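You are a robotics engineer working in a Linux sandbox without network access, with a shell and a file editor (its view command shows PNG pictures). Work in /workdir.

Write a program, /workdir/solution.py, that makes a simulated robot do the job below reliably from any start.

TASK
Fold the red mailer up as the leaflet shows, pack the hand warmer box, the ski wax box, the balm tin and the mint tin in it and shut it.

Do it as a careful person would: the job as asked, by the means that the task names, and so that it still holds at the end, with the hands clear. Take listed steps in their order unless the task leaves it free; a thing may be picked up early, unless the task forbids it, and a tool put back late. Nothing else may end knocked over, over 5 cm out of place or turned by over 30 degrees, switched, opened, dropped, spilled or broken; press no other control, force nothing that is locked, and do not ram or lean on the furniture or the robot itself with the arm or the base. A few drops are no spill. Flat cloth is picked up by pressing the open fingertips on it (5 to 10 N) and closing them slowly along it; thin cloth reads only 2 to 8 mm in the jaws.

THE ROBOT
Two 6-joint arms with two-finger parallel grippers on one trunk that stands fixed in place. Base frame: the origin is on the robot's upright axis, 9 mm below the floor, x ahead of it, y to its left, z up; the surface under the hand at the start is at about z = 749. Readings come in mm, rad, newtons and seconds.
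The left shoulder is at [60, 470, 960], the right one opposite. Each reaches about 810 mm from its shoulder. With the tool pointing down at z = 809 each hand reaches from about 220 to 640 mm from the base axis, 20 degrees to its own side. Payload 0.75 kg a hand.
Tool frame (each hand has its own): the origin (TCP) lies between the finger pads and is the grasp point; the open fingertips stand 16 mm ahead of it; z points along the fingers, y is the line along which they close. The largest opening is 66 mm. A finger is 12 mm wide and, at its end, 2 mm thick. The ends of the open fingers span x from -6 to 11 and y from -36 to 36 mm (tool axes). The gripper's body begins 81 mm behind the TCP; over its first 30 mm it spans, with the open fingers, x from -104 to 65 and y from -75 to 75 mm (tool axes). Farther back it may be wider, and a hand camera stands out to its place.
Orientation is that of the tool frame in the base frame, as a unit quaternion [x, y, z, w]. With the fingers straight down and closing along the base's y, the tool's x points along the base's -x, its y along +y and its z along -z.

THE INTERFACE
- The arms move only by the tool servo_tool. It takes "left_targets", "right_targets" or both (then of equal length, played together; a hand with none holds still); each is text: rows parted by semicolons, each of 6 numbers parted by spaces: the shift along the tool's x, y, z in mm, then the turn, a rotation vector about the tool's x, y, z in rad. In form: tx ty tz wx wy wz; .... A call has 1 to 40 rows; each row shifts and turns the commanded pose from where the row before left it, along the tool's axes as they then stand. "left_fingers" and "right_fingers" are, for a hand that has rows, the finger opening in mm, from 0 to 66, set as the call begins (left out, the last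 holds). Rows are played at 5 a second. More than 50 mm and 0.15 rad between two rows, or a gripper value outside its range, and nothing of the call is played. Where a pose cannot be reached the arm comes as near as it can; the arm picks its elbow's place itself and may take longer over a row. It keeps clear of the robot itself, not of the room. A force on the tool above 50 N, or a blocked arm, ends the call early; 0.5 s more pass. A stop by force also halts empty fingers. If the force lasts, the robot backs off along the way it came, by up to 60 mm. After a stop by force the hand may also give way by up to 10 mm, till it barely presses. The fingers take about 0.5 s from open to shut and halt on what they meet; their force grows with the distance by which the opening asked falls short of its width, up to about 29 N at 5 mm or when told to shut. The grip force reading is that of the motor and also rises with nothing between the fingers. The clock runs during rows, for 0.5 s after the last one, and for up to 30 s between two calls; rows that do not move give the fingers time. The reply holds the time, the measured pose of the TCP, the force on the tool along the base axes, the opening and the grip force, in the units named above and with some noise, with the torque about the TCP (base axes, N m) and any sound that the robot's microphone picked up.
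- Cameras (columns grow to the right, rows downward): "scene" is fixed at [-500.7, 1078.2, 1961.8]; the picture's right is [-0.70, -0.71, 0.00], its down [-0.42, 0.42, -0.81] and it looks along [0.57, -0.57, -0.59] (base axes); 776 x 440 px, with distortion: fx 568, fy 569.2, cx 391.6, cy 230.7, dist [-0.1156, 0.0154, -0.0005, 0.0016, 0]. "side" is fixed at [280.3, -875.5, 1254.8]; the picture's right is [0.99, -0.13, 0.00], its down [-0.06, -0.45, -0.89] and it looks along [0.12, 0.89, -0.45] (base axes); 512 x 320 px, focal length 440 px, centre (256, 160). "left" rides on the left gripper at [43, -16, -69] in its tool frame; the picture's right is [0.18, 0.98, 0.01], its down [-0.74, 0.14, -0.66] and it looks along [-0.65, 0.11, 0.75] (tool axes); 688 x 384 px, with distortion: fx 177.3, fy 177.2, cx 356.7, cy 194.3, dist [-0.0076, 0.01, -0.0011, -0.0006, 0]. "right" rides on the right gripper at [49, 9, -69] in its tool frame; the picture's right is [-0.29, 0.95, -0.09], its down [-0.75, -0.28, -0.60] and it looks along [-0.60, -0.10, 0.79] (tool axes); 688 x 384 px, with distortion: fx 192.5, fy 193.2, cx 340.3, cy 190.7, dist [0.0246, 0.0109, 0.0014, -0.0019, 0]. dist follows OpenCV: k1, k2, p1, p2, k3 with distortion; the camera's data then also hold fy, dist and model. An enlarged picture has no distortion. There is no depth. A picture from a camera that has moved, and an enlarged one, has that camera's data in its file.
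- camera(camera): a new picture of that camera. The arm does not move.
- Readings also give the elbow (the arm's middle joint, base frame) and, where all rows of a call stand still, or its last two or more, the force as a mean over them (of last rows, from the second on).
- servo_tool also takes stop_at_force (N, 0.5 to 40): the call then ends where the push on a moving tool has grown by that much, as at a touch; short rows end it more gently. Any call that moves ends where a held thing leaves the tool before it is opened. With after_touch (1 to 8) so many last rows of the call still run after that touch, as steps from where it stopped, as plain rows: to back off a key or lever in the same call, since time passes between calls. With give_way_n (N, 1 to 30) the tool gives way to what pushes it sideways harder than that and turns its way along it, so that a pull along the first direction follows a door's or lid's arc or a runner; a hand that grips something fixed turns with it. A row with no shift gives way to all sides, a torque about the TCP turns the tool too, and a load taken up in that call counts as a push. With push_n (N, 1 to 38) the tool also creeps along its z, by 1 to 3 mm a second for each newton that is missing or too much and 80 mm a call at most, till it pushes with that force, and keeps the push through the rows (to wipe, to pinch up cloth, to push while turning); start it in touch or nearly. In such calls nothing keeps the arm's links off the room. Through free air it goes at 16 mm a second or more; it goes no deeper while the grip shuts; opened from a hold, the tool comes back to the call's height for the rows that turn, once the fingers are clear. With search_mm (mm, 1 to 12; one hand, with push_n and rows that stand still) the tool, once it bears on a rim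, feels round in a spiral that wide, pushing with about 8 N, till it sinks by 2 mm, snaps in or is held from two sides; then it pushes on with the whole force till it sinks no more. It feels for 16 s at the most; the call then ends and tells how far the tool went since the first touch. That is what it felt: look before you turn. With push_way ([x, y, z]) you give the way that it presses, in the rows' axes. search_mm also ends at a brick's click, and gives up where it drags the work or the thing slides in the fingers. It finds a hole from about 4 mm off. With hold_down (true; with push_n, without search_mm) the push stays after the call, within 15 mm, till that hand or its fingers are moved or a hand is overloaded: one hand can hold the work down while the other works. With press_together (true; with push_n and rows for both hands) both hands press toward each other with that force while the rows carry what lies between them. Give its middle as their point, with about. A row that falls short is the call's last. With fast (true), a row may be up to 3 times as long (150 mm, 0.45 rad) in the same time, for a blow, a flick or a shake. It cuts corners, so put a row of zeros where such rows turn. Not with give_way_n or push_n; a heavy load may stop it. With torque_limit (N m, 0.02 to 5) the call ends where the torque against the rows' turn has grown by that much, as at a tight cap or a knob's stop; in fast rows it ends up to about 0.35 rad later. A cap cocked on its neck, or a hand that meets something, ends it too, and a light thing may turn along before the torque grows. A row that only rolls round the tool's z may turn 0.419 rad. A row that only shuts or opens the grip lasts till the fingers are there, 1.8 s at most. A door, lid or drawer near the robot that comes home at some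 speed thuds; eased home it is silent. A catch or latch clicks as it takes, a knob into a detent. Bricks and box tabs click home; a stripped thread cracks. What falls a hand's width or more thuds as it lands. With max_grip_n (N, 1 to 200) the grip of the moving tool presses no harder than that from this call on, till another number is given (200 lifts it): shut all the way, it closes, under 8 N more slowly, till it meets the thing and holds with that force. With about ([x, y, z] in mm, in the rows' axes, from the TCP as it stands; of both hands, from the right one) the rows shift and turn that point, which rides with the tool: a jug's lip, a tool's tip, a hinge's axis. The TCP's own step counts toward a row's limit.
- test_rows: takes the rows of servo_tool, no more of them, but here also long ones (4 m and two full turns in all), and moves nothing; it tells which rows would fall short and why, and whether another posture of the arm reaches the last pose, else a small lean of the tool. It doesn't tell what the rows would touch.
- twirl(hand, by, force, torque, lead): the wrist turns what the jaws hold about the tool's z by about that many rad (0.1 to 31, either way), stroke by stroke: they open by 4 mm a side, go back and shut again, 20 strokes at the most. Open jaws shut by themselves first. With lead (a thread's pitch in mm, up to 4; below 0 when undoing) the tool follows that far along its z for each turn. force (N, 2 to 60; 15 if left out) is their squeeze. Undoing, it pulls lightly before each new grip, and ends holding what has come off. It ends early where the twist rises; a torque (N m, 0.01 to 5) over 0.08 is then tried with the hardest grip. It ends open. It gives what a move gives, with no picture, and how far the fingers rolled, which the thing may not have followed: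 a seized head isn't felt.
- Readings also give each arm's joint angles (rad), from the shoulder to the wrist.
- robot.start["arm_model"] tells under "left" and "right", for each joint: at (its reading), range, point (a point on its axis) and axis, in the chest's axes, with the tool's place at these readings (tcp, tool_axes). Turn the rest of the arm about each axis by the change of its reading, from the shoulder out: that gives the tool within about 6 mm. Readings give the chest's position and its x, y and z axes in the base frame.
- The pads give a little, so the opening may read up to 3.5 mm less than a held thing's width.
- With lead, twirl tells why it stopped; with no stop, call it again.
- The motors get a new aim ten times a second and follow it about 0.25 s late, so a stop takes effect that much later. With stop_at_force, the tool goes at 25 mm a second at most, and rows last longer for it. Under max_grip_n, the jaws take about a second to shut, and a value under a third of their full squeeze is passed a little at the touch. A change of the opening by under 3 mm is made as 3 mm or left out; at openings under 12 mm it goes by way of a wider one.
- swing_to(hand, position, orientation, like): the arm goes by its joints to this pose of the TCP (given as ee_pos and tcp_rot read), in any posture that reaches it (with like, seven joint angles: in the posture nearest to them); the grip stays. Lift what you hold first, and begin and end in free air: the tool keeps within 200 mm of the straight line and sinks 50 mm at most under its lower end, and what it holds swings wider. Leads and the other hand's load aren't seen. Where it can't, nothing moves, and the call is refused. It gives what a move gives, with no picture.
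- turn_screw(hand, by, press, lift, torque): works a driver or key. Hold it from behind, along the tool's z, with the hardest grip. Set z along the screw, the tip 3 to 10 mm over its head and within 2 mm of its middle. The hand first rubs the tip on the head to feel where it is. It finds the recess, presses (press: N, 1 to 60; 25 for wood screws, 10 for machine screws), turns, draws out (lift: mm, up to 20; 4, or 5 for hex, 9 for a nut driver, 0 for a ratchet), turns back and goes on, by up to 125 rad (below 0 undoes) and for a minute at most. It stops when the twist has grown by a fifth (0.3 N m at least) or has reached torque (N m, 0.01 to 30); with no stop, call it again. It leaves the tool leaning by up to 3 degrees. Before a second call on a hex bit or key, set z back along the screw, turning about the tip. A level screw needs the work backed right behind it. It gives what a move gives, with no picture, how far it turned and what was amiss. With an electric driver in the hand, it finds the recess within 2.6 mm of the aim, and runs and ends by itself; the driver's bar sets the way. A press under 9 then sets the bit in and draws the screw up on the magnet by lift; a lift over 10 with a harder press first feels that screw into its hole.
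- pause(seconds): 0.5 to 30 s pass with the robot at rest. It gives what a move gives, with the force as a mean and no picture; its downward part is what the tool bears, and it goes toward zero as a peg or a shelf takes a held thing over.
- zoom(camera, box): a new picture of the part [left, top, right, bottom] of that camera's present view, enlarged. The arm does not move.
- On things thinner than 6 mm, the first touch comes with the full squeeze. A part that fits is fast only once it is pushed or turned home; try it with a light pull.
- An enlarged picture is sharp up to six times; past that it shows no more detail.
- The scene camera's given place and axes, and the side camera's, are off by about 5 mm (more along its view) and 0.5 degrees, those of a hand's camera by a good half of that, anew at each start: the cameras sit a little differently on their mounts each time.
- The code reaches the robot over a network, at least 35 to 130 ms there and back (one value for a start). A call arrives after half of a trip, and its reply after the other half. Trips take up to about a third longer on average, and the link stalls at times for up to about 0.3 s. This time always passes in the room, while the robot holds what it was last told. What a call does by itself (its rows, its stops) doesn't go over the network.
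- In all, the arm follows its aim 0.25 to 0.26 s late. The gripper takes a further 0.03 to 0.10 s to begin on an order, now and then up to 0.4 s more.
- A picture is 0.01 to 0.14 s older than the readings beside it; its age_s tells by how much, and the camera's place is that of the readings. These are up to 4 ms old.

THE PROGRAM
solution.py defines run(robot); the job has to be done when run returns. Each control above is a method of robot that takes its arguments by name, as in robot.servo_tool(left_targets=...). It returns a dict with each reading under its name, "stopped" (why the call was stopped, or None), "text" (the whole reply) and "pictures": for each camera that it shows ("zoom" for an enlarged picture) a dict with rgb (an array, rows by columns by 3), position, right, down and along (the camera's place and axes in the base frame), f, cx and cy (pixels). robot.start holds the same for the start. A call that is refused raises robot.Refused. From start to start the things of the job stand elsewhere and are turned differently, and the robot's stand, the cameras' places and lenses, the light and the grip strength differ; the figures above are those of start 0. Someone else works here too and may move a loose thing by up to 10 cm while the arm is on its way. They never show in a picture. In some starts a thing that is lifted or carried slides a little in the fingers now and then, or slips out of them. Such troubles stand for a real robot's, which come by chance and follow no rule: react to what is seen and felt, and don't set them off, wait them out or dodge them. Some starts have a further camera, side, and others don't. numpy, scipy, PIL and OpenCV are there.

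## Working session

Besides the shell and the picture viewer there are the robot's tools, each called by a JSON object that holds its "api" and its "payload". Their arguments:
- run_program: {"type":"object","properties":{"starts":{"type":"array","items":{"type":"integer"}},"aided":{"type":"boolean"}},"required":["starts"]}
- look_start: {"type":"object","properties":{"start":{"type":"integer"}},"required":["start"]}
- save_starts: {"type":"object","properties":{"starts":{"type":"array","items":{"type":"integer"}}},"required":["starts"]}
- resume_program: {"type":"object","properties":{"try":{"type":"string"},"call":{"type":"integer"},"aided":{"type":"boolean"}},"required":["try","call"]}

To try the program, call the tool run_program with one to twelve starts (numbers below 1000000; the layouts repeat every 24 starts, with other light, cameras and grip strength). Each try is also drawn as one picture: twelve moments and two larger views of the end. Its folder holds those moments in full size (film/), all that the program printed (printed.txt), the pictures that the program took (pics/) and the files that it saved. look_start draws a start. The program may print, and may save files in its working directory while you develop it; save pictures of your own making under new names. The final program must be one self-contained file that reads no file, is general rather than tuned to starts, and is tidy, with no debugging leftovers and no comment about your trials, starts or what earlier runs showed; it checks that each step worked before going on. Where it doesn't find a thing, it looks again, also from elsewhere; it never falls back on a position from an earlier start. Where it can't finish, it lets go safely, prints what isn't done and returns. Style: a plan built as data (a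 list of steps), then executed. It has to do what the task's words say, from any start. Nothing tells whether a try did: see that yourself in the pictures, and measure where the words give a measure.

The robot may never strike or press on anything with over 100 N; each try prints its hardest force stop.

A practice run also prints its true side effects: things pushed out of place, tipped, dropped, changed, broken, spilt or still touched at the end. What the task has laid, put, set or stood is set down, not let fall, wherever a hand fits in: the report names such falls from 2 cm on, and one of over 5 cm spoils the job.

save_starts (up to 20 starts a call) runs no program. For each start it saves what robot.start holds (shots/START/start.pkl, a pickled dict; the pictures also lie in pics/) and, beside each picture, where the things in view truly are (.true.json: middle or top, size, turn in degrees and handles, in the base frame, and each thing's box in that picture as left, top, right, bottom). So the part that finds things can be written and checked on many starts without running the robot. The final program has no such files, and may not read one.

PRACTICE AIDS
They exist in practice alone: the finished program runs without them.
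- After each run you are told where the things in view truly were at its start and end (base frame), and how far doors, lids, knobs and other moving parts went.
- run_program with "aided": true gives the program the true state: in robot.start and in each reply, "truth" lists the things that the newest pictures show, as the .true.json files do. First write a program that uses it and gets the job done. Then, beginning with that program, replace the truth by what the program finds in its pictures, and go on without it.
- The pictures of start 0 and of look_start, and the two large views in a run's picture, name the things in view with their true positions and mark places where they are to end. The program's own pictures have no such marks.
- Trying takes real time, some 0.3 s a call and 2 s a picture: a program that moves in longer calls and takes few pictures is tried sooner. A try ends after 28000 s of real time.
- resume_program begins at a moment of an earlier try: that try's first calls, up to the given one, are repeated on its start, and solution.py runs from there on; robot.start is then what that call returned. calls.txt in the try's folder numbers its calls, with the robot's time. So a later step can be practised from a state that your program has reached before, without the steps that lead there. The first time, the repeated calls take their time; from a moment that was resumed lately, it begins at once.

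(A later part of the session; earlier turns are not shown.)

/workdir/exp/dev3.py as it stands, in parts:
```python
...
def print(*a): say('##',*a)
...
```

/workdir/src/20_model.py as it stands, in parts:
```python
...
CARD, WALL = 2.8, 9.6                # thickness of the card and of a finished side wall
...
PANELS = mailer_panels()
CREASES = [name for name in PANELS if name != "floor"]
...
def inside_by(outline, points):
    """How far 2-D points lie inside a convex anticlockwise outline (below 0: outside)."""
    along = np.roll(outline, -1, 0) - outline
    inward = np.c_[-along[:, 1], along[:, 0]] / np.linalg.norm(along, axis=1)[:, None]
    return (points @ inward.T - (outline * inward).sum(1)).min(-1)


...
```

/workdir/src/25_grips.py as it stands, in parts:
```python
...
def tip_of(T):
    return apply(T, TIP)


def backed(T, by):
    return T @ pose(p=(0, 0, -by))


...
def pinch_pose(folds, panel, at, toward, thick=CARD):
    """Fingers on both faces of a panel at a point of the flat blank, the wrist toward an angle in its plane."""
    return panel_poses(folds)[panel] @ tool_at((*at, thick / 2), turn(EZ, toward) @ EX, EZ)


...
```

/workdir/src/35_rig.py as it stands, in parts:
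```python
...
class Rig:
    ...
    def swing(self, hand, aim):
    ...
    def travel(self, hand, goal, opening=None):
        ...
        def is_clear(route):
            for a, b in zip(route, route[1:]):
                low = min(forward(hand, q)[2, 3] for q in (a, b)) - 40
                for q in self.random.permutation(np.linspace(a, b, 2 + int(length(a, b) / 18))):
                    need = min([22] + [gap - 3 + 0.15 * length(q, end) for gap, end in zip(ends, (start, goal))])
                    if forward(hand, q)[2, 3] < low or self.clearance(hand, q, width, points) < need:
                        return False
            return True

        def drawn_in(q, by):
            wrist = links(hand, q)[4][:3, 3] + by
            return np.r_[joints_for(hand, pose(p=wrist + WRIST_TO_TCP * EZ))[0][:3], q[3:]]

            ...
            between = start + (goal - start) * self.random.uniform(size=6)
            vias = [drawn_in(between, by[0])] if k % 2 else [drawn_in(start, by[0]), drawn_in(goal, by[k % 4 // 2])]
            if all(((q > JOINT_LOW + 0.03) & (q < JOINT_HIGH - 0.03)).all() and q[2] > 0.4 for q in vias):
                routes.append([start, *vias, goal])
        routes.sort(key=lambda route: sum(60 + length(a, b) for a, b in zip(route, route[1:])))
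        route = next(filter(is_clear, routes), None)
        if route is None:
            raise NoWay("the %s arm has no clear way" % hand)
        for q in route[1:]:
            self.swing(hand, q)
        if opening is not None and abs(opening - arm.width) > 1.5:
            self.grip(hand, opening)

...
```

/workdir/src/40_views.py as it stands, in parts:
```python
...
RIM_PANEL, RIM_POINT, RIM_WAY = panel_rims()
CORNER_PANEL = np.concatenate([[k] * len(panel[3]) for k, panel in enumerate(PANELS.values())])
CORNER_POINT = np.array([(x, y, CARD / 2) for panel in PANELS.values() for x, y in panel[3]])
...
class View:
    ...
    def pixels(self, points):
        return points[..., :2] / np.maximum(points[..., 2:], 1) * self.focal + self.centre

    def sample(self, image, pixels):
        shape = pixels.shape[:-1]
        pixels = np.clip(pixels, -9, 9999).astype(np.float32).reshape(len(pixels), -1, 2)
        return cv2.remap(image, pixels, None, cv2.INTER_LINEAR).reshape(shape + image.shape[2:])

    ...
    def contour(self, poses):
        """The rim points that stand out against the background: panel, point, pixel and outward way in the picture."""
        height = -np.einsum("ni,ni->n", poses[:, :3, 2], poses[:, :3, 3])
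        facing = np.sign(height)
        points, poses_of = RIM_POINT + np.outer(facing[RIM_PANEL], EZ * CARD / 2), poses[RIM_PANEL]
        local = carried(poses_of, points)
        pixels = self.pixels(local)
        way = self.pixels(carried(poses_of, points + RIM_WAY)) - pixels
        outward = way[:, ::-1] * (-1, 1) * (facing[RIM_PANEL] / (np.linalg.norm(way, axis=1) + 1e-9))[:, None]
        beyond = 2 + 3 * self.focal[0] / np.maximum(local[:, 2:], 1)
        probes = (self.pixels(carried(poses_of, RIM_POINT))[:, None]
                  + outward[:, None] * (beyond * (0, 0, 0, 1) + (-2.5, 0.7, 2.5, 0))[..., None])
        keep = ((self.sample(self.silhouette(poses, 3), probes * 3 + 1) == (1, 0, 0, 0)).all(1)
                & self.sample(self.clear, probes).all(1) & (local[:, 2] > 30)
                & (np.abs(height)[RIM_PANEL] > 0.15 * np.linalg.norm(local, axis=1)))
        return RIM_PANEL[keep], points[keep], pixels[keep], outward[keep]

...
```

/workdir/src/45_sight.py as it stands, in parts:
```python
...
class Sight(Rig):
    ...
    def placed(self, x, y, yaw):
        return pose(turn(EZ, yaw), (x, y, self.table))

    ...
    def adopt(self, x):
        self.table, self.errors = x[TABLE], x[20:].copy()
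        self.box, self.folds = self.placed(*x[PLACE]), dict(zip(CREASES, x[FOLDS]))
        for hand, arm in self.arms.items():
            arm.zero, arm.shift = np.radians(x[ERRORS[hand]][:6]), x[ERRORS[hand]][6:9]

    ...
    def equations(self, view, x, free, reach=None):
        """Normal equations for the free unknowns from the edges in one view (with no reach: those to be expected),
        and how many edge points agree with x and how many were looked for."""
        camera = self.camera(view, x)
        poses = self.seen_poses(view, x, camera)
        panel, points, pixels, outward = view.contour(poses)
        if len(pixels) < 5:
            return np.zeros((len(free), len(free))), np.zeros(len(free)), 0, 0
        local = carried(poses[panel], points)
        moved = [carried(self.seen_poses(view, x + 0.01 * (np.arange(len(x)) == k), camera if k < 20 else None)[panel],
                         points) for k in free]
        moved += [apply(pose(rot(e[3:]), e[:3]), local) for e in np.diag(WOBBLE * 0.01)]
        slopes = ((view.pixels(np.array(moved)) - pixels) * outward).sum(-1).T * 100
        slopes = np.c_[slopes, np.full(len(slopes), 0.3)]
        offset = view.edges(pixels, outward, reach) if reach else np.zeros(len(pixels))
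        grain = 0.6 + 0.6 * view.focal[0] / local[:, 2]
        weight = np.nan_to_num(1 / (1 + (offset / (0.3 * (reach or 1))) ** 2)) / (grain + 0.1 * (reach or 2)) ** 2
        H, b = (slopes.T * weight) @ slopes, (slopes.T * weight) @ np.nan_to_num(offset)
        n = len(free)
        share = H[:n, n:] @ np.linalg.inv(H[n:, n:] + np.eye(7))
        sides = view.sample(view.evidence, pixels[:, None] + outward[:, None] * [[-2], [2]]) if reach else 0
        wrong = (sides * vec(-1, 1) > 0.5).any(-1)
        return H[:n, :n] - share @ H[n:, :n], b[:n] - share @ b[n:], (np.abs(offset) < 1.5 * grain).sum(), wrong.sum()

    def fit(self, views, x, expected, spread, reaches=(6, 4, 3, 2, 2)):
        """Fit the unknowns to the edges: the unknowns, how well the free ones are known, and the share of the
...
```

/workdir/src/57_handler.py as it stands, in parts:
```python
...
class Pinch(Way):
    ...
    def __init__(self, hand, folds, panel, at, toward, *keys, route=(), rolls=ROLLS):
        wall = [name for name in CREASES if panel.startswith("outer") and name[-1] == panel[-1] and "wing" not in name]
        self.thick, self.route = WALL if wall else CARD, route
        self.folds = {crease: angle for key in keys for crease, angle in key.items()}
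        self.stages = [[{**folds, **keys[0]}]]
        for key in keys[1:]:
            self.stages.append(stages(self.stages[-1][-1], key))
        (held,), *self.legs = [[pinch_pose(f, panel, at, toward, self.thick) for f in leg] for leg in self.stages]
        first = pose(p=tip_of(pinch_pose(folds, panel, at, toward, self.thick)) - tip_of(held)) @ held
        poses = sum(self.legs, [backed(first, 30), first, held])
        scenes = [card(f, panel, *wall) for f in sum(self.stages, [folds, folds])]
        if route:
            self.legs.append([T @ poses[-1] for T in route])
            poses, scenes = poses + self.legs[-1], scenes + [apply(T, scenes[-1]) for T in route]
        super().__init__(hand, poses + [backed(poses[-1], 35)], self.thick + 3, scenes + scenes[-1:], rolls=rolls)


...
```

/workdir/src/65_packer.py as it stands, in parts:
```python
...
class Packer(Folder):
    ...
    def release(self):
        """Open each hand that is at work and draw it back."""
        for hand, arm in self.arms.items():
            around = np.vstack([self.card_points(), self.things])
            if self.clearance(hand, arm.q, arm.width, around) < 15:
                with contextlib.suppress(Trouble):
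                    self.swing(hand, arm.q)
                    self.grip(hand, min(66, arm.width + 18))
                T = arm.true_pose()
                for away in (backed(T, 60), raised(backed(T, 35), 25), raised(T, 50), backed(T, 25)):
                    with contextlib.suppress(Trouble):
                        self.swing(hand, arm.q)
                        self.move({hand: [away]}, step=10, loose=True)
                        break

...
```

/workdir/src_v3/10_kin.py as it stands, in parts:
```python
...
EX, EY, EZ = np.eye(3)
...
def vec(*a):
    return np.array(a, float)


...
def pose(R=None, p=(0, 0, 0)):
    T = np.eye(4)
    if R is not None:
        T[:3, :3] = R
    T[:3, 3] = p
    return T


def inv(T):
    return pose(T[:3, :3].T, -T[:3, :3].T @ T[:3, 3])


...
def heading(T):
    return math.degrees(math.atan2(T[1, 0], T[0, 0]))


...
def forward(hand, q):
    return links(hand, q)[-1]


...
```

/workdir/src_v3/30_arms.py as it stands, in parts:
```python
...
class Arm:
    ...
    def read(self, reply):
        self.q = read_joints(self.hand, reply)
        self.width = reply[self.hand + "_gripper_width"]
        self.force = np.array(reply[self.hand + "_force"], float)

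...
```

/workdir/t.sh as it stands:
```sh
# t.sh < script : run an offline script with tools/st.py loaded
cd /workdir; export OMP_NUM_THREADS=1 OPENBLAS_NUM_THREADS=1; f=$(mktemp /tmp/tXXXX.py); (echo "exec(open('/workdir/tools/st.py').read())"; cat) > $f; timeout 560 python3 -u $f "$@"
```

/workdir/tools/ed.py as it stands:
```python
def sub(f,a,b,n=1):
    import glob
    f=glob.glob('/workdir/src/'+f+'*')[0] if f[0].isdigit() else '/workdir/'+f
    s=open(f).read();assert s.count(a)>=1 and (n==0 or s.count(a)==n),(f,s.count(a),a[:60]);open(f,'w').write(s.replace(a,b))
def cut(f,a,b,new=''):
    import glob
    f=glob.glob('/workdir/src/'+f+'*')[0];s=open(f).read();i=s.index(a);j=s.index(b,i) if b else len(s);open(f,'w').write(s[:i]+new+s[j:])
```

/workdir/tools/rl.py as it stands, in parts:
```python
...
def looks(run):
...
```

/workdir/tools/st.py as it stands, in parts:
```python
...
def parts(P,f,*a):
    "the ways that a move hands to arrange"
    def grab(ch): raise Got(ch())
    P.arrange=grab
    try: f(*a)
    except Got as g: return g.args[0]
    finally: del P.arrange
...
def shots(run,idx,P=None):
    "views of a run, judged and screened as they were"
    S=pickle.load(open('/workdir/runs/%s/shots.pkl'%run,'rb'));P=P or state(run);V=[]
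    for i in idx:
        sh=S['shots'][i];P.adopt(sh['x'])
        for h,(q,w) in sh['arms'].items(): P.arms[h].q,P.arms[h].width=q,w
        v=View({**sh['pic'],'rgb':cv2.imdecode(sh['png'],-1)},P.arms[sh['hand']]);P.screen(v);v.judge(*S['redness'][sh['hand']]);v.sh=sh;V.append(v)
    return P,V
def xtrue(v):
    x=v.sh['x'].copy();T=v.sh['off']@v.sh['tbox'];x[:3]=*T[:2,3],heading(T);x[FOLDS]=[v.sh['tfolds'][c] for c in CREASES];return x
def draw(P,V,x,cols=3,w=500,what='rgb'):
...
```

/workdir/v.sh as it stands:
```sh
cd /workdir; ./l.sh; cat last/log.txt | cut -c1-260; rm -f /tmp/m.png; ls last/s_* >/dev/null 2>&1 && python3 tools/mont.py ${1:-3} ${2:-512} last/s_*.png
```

```bash
cd /workdir && cp -r src src_v4 && (OMP_NUM_THREADS=1 timeout 500 python3 tools/rl.py 068_start8 > /tmp/before.txt 2>&1 &) ; sleep 5; python3 - <<'E'
import sys;sys.path.insert(0,'tools')
from ed import *
sub('40',"CORNER_PANEL =","RIM_ON_CREASE = sum(inside_by(panel[3], RIM_POINT[:, :2]) > -0.2 for panel in PANELS.values()) > 1\nCORNER_PANEL =")
sub('40',"""        points, poses_of = RIM_POINT + np.outer(facing[RIM_PANEL], EZ * CARD / 2), poses[RIM_PANEL]
""","""        face = np.where(RIM_ON_CREASE, -1, facing[RIM_PANEL])
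        points, poses_of = RIM_POINT + np.outer(face, EZ * CARD / 2), poses[RIM_PANEL]
""")
sub('45',"""        sides = view.sample(view.evidence, pixels[:, None] + outward[:, None] * [[-2], [2]]) if reach else 0
        wrong = (sides * vec(-1, 1) > 0.5).any(-1)
        return H[:n, :n] - share @ H[n:, :n], b[:n] - share @ b[n:], (np.abs(offset) < 1.5 * grain).sum(), wrong.sum()
""","""        wrong = view.contradictions(pixels, outward, local[:, 2:]) if reach else 0
        return H[:n, :n] - share @ H[n:, :n], b[:n] - share @ b[n:], (np.abs(offset) < 1.5 * grain).sum(), wrong
""")
open('src/40_views.py','a').write('''
    def contradictions(self, pixels, outward, depth):
        """How many rim points have red outside them or none inside; the card's cut edges are not red."""
        outside, inside, deeper = (self.sample(self.evidence, pixels + outward * by)
                                   for by in (2, -2, -2 - 5 * self.focal[0] / depth))
        return ((outside > 0.5) | (np.maximum(inside, deeper) < -0.5)).sum()
''')
sub('35',"""                low = min(forward(hand, q)[2, 3] for q in (a, b)) - 40
""","")
sub('35',"if forward(hand, q)[2, 3] < low or self.clearance","if self.clearance")
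sub('35',"""        def drawn_in(q, by):""",'''        def hops(a, b):
            """The robot swings by a way of its own where the direct one is much bent, so that is gone in parts."""
            path = np.array([forward(hand, q)[:3, 3] for q in np.linspace(a, b, 15)])
            bend = np.linalg.norm(path - np.linspace(path[0], path[-1], 15), axis=1).max()
            if bend < 140 and path[:, 2].min() > path[[0, -1], 2].min() - 30:
                return [b]
            return hops(a, (a + b) / 2) + hops((a + b) / 2, b)

        def drawn_in(q, by):''')
sub('35',"""        for q in route[1:]:
            self.swing(hand, q)""","""        for q in sum(map(hops, route, route[1:]), []):
            self.swing(hand, q)""")
sub('57',"""        first = pose(p=tip_of(pinch_pose(folds, panel, at, toward, self.thick)) - tip_of(held)) @ held
        poses = sum(self.legs, [backed(first, 30), first, held])
""","""        now = pinch_pose(folds, panel, at, toward, self.thick)
        poses = sum(self.legs, [pose(p=tip_of(backed(now, by)) - tip_of(held)) @ held for by in (32, 0)] + [held])
""")
E
sleep 100; OMP_NUM_THREADS=1 timeout 400 python3 tools/rl.py 068_start8 ; cat /tmp/before.txt
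```

```text
068_start8 cra38:2/2; cra41:2/2; cra44:2/2; shi47:2/2; shi50:2/2; shi53:2/2; cra56:2/2; shi59:2/2; lea62:2/2; shi65:2/2; rai68:2/2; shi71:2/2; lea74:2/2; shi77:2/2; lea80:2/2; fol83:4/4; fol88:2/2 be-=84/79; shi91:2/2; cre94:2/3; rol98:2/2; shi101:2/2; cre104:4/4 d[ 3. -1.  1.] be-=86/82; rol109:4/4; pac114:7/7!0.79 d[ 5. -1.  0.]; rec121:6/6; rec128:4/4; pac135:5/5 d[ 6. -1. -0.]; pac141:7/7; pac149:5/5; fol155:6/6 d[4. 0. 0.]; shi162:7/7!0.74 d[ 7. -0.  1.]
068_start8 cra38:2/2; cra41:2/2; cra44:2/2; shi47:2/2; shi50:2/2; shi53:2/2; cra56:2/2; shi59:2/2; lea62:2/2; shi65:2/2; rai68:2/2; shi71:2/2; lea74:2/2; shi77:2/2; lea80:2/2; fol83:4/4; fol88:2/2 be-=84/79; shi91:2/2; cre94:2/3; rol98:2/2; shi101:2/2; cre104:4/4 d[ 3. -1.  1.] be-=86/82; rol109:4/4; pac114:7/7!0.79 d[ 5. -1.  0.]; rec121:6/6; rec128:4/4; pac135:5/5 d[ 6. -1. -0.]; pac141:7/7; pac149:5/5; fol155:6/6 d[4. 0. 0.]; shi162:7/7!0.74 d[ 7. -0.  1.]Traceback (most recent call last):
  File "<stdin>", line 3, in <module>
  File "/workdir/tools/ed.py", line 4, in sub
    s=open(f).read();assert s.count(a)>=1 and (n==0 or s.count(a)==n),(f,s.count(a),a[:60]);open(f,'w').write(s.replace(a,b))
                            ^^^^^^^^^^^^^^^^^^^^^^^^^^^^^^^^^^^^^^^^^
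AssertionError: ('/workdir/src/40_views.py', 2, 'CORNER_PANEL =')
```

```bash
cd /workdir && python3 - <<'E'
import sys;sys.path.insert(0,'tools')
from ed import *
sub('40',"\nCORNER_PANEL = ","\nRIM_ON_CREASE = sum(inside_by(panel[3], RIM_POINT[:, :2]) > -0.2 for panel in PANELS.values()) > 1\nCORNER_PANEL = ")
sub('40',"""        points, poses_of = RIM_POINT + np.outer(facing[RIM_PANEL], EZ * CARD / 2), poses[RIM_PANEL]
""","""        face = np.where(RIM_ON_CREASE, -1, facing[RIM_PANEL])
        points, poses_of = RIM_POINT + np.outer(face, EZ * CARD / 2), poses[RIM_PANEL]
""")
sub('45',"""        sides = view.sample(view.evidence, pixels[:, None] + outward[:, None] * [[-2], [2]]) if reach else 0
        wrong = (sides * vec(-1, 1) > 0.5).any(-1)
        return H[:n, :n] - share @ H[n:, :n], b[:n] - share @ b[n:], (np.abs(offset) < 1.5 * grain).sum(), wrong.sum()
""","""        wrong = view.contradictions(pixels, outward, local[:, 2:]) if reach else 0
        return H[:n, :n] - share @ H[n:, :n], b[:n] - share @ b[n:], (np.abs(offset) < 1.5 * grain).sum(), wrong
""")
open('src/40_views.py','a').write('''
    def contradictions(self, pixels, outward, depth):
        """How many rim points have red outside them or none inside; the card's cut edges are not red."""
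        outside, inside, deeper = (self.sample(self.evidence, pixels + outward * by)
                                   for by in (2, -2, -2 - 5 * self.focal[0] / depth))
        return ((outside > 0.5) | (np.maximum(inside, deeper) < -0.5)).sum()
''')
sub('35',"""                low = min(forward(hand, q)[2, 3] for q in (a, b)) - 40
""","")
sub('35',"if forward(hand, q)[2, 3] < low or self.clearance","if self.clearance")
sub('35',"""        def drawn_in(q, by):""",'''        def hops(a, b):
            """The robot swings by a way of its own where the direct one is much bent, so that is gone in parts."""
            path = np.array([forward(hand, q)[:3, 3] for q in np.linspace(a, b, 15)])
            bend = np.linalg.norm(path - np.linspace(path[0], path[-1], 15), axis=1).max()
            if bend < 140 and path[:, 2].min() > path[[0, -1], 2].min() - 30:
                return [b]
            return hops(a, (a + b) / 2) + hops((a + b) / 2, b)

        def drawn_in(q, by):''')
sub('35',"""        for q in route[1:]:
            self.swing(hand, q)""","""        for q in sum(map(hops, route, route[1:]), []):
            self.swing(hand, q)""")
sub('57',"""        first = pose(p=tip_of(pinch_pose(folds, panel, at, toward, self.thick)) - tip_of(held)) @ held
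        poses = sum(self.legs, [backed(first, 30), first, held])
""","""        now = pinch_pose(folds, panel, at, toward, self.thick)
        poses = sum(self.legs, [pose(p=tip_of(backed(now, by)) - tip_of(held)) @ held for by in (32, 0)] + [held])
""")
E
(OMP_NUM_THREADS=1 timeout 400 python3 tools/rl.py 068_start3 &  OMP_NUM_THREADS=1 timeout 400 python3 tools/rl.py 068_start8 ; wait)
```

```text
068_start3 rec35:2/2; cra44:2/2; shi47:2/2; shi50:2/2; cra53:2/2; shi56:2/2; lea59:2/2; shi62:2/2; rai65:2/2; shi68:2/2; lea71:3/3; shi75:2/2!0.97; lea78:2/2; fol81:2/2 fe-=79/86; fol84:2/2 fe-=76/86; shi87:2/2 fe-=76/86; cre90:2/4 fe-=76/86; rol95:2/3 fe-=78/86 be-=77/72; shi99:2/2; cre102:2/3 t-=53/48 i-=2/8 fe-=73/86; rol106:2/5; pac112:2/2; pac115:2/4; pac120:2/2; pac123:2/3; shi127:2/6; fol134:2/5 d[ 4. -2.  1.]; shi140:2/7 d[ 3. -1.  0.]; rec147:3/7
068_start8 cra38:2/2; cra41:2/2; cra44:2/2; shi47:2/2; shi50:2/2; shi53:2/2; cra56:2/2; shi59:2/2; lea62:2/2; shi65:2/2; rai68:2/2; shi71:2/2; lea74:2/2; shi77:2/2; lea80:2/2; fol83:3/4; fol88:2/2 be-=84/79; shi91:2/2; cre94:2/3; rol98:2/2; shi101:2/2; cre104:2/4; rol109:2/4; pac114:2/7; rec121:3/6; rec128:3/4; pac135:3/5 d[ 6. -1. -0.]; pac141:2/7 d[ 5. -1. -0.]; pac149:2/5 d[ 5. -0.  0.] tuck=17/22; fol155:3/6 d[ 4. -0.  0.]; shi162:3/7 d[ 6. -0.  1.]
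```

```bash
cd /workdir && cat > /tmp/b.py <<'E'
exec(open('/workdir/tools/rl.py').read().split("if __name__")[0])
for run in sys.argv[1:]:
    out=[]
    for n,P,V,ch,x0,xt in looks(run):
        P.adopt(xt)
        spread = np.r_[12, 12, 6, 0, [0 if c in P.fast else 4 if abs(P.folds[c]) > 4 else 1 for c in CREASES], np.zeros(30)]
        e=xt.copy()
        for k,c in enumerate(CREASES):
            if c in P.fast: e[4+k]=90
        x,_,a=P.fit(V,e,e,spread);D=inv(P.box)@P.placed(*x[:3])
        out.append('%s%d %.0f,%.0f,%.1f %d'%(V[0].sh['why'][-5][:3],n,*D[:2,3],heading(D),a*100))
    print(run,'; '.join(out[::-2][::-1]))
E
(OMP_NUM_THREADS=1 python3 /tmp/b.py 068_start3 068_start0 & OMP_NUM_THREADS=1 python3 /tmp/b.py 068_start8 068_start5; wait)
./t.sh <<'E'
P,V=shots('068_start8',range(135,140))
x=xtrue(V[-1]);e=V[-1].sh['x']
spread = np.r_[12, 12, 6, 0, [0 if c in P.fast else 4 if abs(P.folds[c]) > 4 else 1 for c in CREASES], np.zeros(30)]
y,_,a=P.fit(V,x,x,spread);print(x[:20],y[:20],a)
draw(P,V,y,cols=3,w=560)
E
```

```text
[395.  -21.2 -94.2 730.2  89.3  89.5  -1.   22.   89.5  86.4  92.8  89.4  89.4   1.3  89.5  94.9  84.4  89.4  89.4   0.7] [399.1 -21.8 -94.5 730.2  89.3  89.5  -0.1  21.5  89.5  86.4  92.8  89.4  89.4   1.8  89.5  94.9  84.4  89.4  89.4   3. ] 0.9658792650918635Traceback (most recent call last):
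  File "/tmp/b.py", line 4, in <module>
    for n,P,V,ch,x0,xt in looks(run):
                          ~~~~~^^^^^
  File "<string>", line 13, in looks
  File "<string>", line 1073, in points
TypeError: 'numpy.ndarray' object is not callable
Traceback (most recent call last):
  File "/tmp/b.py", line 4, in <module>
    for n,P,V,ch,x0,xt in looks(run):
                          ~~~~~^^^^^
  File "<string>", line 13, in looks
  File "<string>", line 1073, in points
TypeError: 'numpy.ndarray' object is not callable
```

View /tmp/m.png

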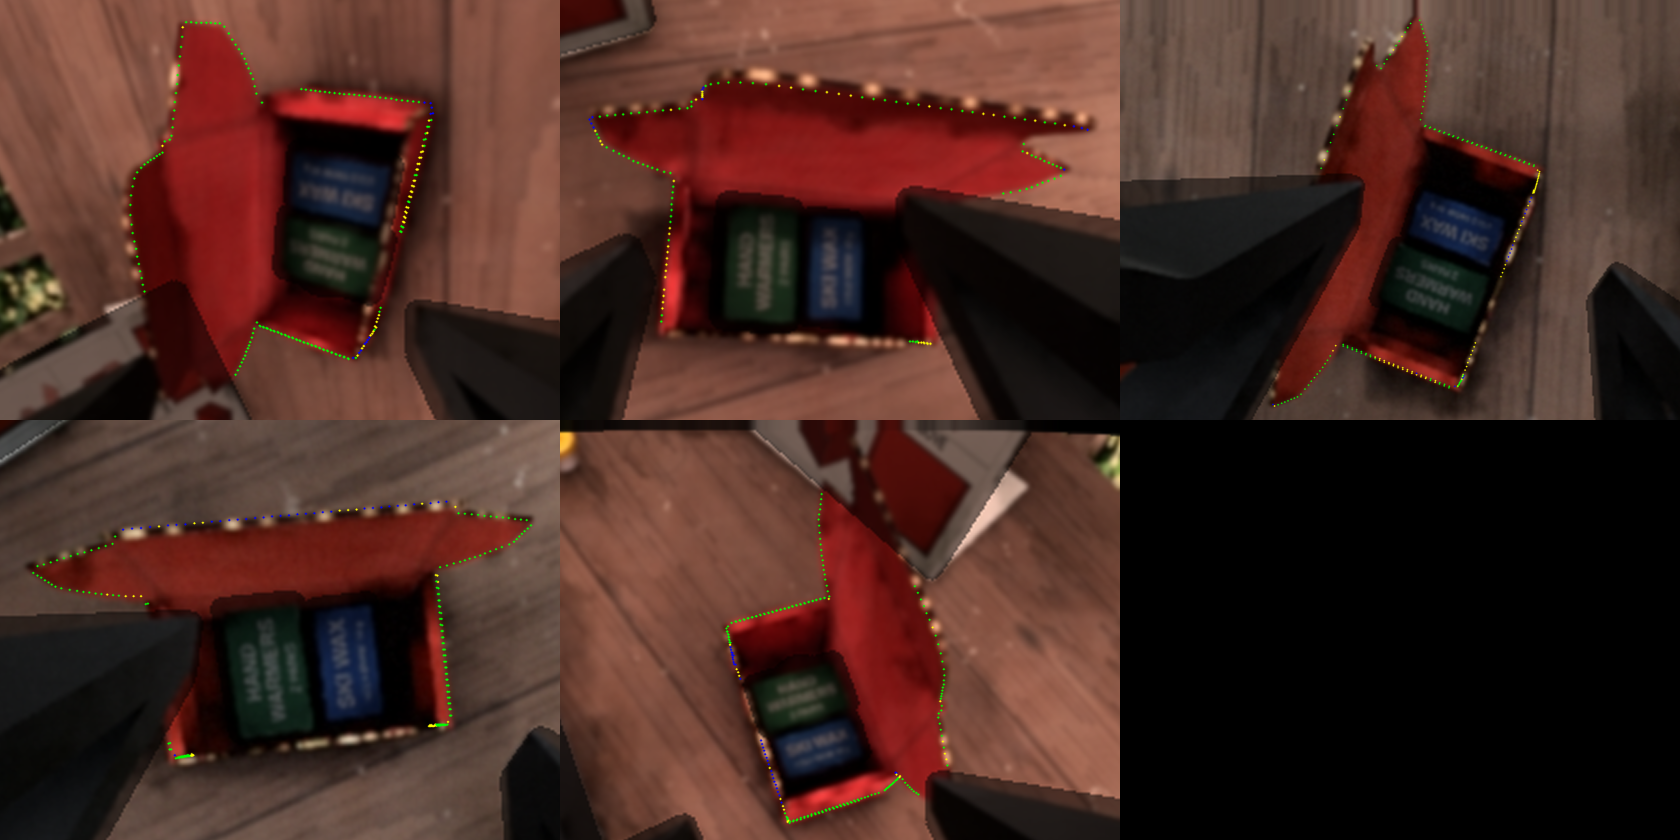

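```bash
cd /workdir && sed -i 's/spread/spr/g' /tmp/b.py && (OMP_NUM_THREADS=1 python3 /tmp/b.py 068_start3 068_start0 & OMP_NUM_THREADS=1 python3 /tmp/b.py 068_start8 068_start5; wait)
```

```text
068_start3 rec35 -0,-1,0.0 97; shi47 -0,1,0.8 98; cra53 -0,1,0.4 96; lea59 1,1,0.1 98; rai65 0,1,0.8 97; lea71 -1,2,0.4 97; lea78 1,1,0.8 95; fol84 1,1,0.6 95; cre90 1,0,0.5 95; shi99 0,1,0.5 95; rol106 1,0,0.4 96; pac115 0,2,0.3 95; pac123 1,1,0.5 97; fol134 1,1,0.6 98; rec147 1,1,0.2 97
068_start0 rec41 -0,-0,0.0 98; lea50 1,0,0.3 98; shi56 -1,1,0.1 98; rai62 -0,1,0.2 97; shi68 0,0,0.5 97; shi74 -1,-1,0.3 97; fol80 -0,1,0.0 94; shi86 -1,-0,0.6 96; rol92 -0,-1,0.6 97; cre98 1,0,0.6 95; pac106 0,-0,0.0 97; pac113 -0,2,0.4 95; shi122 1,-1,-0.3 97
068_start8 cra38 -1,-0,0.4 97; cra44 -0,1,0.2 98; shi50 1,1,0.2 97; cra56 1,1,0.8 97; lea62 1,0,-0.0 97; rai68 1,1,0.9 97; lea74 1,1,0.6 98; lea80 0,1,0.5 98; fol88 -0,1,0.4 96; cre94 1,1,0.6 97; shi101 0,0,-0.1 97; rol109 1,1,0.2 95; rec121 0,2,0.1 96; pac135 0,5,-0.2 95; pac149 -0,1,0.0 96; shi162 -1,4,0.7 94
068_start5 cra39 -0,0,-0.0 97; shi45 1,0,0.5 97; shi51 -1,1,0.3 96; cra57 -1,1,0.4 97; lea63 0,1,0.7 97; lea70 0,-0,0.2 98; fol76 -0,0,0.3 98; cre82 -1,-0,0.7 97; shi89 -1,-0,0.4 98; rol95 0,4,0.1 96; shi103 -1,1,0.5 97; pac110 -0,1,0.5 96; pac117 -0,1,0.5 94; shi128 -1,2,0.5 94; shu141 -0,-1,-0.1 97; shi153 -0,0,0.4 98; shu166 -0,0,-0.1 97
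```

```bash
cd /workdir && grep -l "slipped" runs/*/log.txt; grep -B1 -A1 "left the tool" runs/0[56]*/log.txt | grep "carry" | head; for s in 0 3 5 8 16 22; do echo "== $s: $(grep -c '^   carry' runs/068_start$s/log.txt) carry lines; tilts: $(grep moved runs/068_start$s/log.txt | sed 's/.*\] [-0-9.]* \([0-9]*\) in box.*/\1/' | sort -n | uniq -c | tr -s ' \n' ' ')"; done; grep -h "TEXT" runs/068*/log.txt | sed 's/row [0-9]*/row N/' | sort | uniq -c | sort -rn | cut -c1-170
```

```text
runs/060_start8/log.txt-   carry c124 r e[ 1.8  0.5 -2.2] w41.0 d(-0 -0 -0) 
runs/060_start8/log.txt-   carry c125 r e[0. 0. 0.] w21.4 d(-0 -0 -0) 
runs/060_start8/log.txt-   carry c127 r e[-1.8 -0.3 11.8] w0.0 d(-0 -0 -0) 
runs/060_start8/log.txt-## at [('clear_table', 1693), ('park', 1306), ('carry', 1280), ('move', 604), ('play', 1930), ('play', 585)] c127
== 0: 56 carry lines; tilts:  1 ## While trying to fold the tuck flap and the lid's wings: the right arm cannot swing there: it found no way there; nothing moved. 17 0 15 1 
== 3: 50 carry lines; tilts:  26 0 5 1 
== 5: 48 carry lines; tilts:  1 ## While trying to pack the mint tin: the left arm cannot swing there: it found no way there; nothing moved. 64 0 13 1 4 3 
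== 8: 44 carry lines; tilts:  19 0 9 1 1 8 
== 16: 18 carry lines; tilts:  4 0 2 1 
== 22: 18 carry lines; tilts:  5 0 2 1 
      8   TEXT ['heard: click']
      5   TEXT ['stopped in row N (right hand): the held thing left the tool']
      4   TEXT ['stopped in row N (left hand): the held thing left the tool']
      1   TEXT ['stopped (left hand): the force on the tool passed its limit at 57 N (the readings are from after the stop)']
      1   TEXT ['heard: thud']
```

```bash
cd /workdir && grep -B8 -A14 "left the tool" runs/060_start8/log.txt | head -44 | cut -c1-140; for s in 0 3 5 8 16 22; do grep -B7 -A9 "thud" runs/068_start$s/log.txt | cut -c1-140 | sed "s/^/$s/"; done; grep -B4 -A4 "moved.* 8 in box" runs/068_start8/log.txt | cut -c1-140; ls runs/060_start8; grep -i "side eff" -r runs/060_start8/*.txt | cut -c1-300
```

```text
# cal [-0.1 -0.8 -1.2]
 spot mint tin 1 [ 0.1 -1.5] [ 0. -1.] 0
 spot ski wax box 1 [-0.2 -0.9] [1.  0.5] 0
 spot balm tin 1 [-2.6  0.8] [0.5 0.5] -82
 spot hand warmer box 1 [-2.4  0.2] [ 1.  -0.5] 0
 spot ski wax box 1 [ 1.6 -0.9] [0.5 0. ] 1
   carry c123 r e[ 0.6 -0.7 -0.4] w56.9 d(-0 -0 -0) 
   carry c124 r e[ 1.8  0.5 -2.2] w41.0 d(-0 -0 -0) 
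  TEXT ['stopped in row 6 (right hand): the held thing left the tool; the commanded pose is now the measured one']
   carry c125 r e[0. 0. 0.] w21.4 d(-0 -0 -0) 
   carry c127 r e[-1.8 -0.3 11.8] w0.0 d(-0 -0 -0) 
## While trying to clear the middle of the table: a move was cut short: stopped in row 6 (right hand): the held thing left the tool; the com
## at [('clear_table', 1693), ('park', 1306), ('carry', 1280), ('move', 604), ('play', 1930), ('play', 585)] c127
  moved ski wax box [504.0, -347.0, 741.0] 180.0 0 in box [-249.1  314.6    9.4]
  moved ski wax box [514.0, -352.0, 741.0] -179.0 0 in box [-260.3  314.7    9.4]
# recover c136 t200 v35:2 cpu1 (418 44 154) d(-0 0 -0) 
 spot ski wax box 1 [ 0.7 -1.3] [1.5 0.5] 1
   carry c143 r e[ 1.7 -0.8 -0.5] w58.1 d(-0 0 -0) 
   carry c144 r e[ 2.  -0.8 -0.9] w40.6 d(-0 0 -0) 
  moved ski wax box [441.0, -408.0, 750.0] 179.0 0 in box [-219.3  397.1   18.4]
   carry c145 r e[ 0.9  0.7 -1.4] w40.6 d(-0 0 -0) 
  moved ski wax box [441.0, -408.0, 741.0] 179.0 0 in box [-219.3  397.1    9.4]
   carry c146 r e[ 0.5  0.7 -0.3] w40.6 d(-0 0 -0) 
   carry c147 r e[ 1.4  1.4 -2.2] w47.6 d(-0 0 -0) 
   carry c148 r e[ 0.8 -0.5  0.6] w47.6 d(-0 0 -0) 
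 spot hand warmer box 1 [-2.6 -0.6] [1. 0.] 0
5# crank c176 t284 v39:2 cpu1 (327 22 -79) d0,0,0 fe-=24
5   glance v41
5   pinch c181 l -2,1,1 w26.0  
5   pinch c182 l 1,1,2 w2.0  fe-=48
5   lead_ c183 l 1,-1,2 w2.0 d-25,-56,21 
5   let_g c184 l -1,0,-1 w26.0 d-25,-56,21 fe-=30
5   let_g c185 l -1,-1,-2 w26.0 d-8,-67,25 tilt3 
5  TEXT ['heard: thud']
5# shift c193 t309 v42:2 cpu1 (394 -144 -85) d1,1,0 fe-=25
5   glance v44
5   pinch c199 l -1,-1,0 w26.0  fe-=24
5   pinch c200 l 0,1,2 w2.0  fe-=48
5   lead_ c201 l 1,0,1 w2.0 d109,29,29 
5   let_g c202 l 0,0,0 w26.0 d109,29,29 fe-=31
5   let_g c203 l 1,-1,-1 w26.0 d109,29,29 fe-=25
5# shift c211 t337 v45:2 cpu1 (412 -34 -113) d1,0,1 fe-=36/25
5   glance v47
   carry c121 r -1,2,0 w48.0  
 spot hand warmer box 1 [-1.4 -0.3] [1.  0.5] 0
   carry c127 l 0,0,1 w65.9  
   carry c128 l 0,0,0 w54.6  
  moved hand warmer box [362.0, 410.0, 747.0] 0.0 8 in box [ 210.3 -303.5   15.4]
   carry c129 l 0,0,0 w53.8  
  moved hand warmer box [362.0, 410.0, 741.0] 0.0 1 in box [ 210.3 -303.5    9.4]
   carry c130 l 0,0,2 w52.6  
   carry c131 l 1,0,0 w59.7  
calls.txt
film
film.png
log.txt
pics
printed.txt
shots.pkl
solution.py
states.pkl
```

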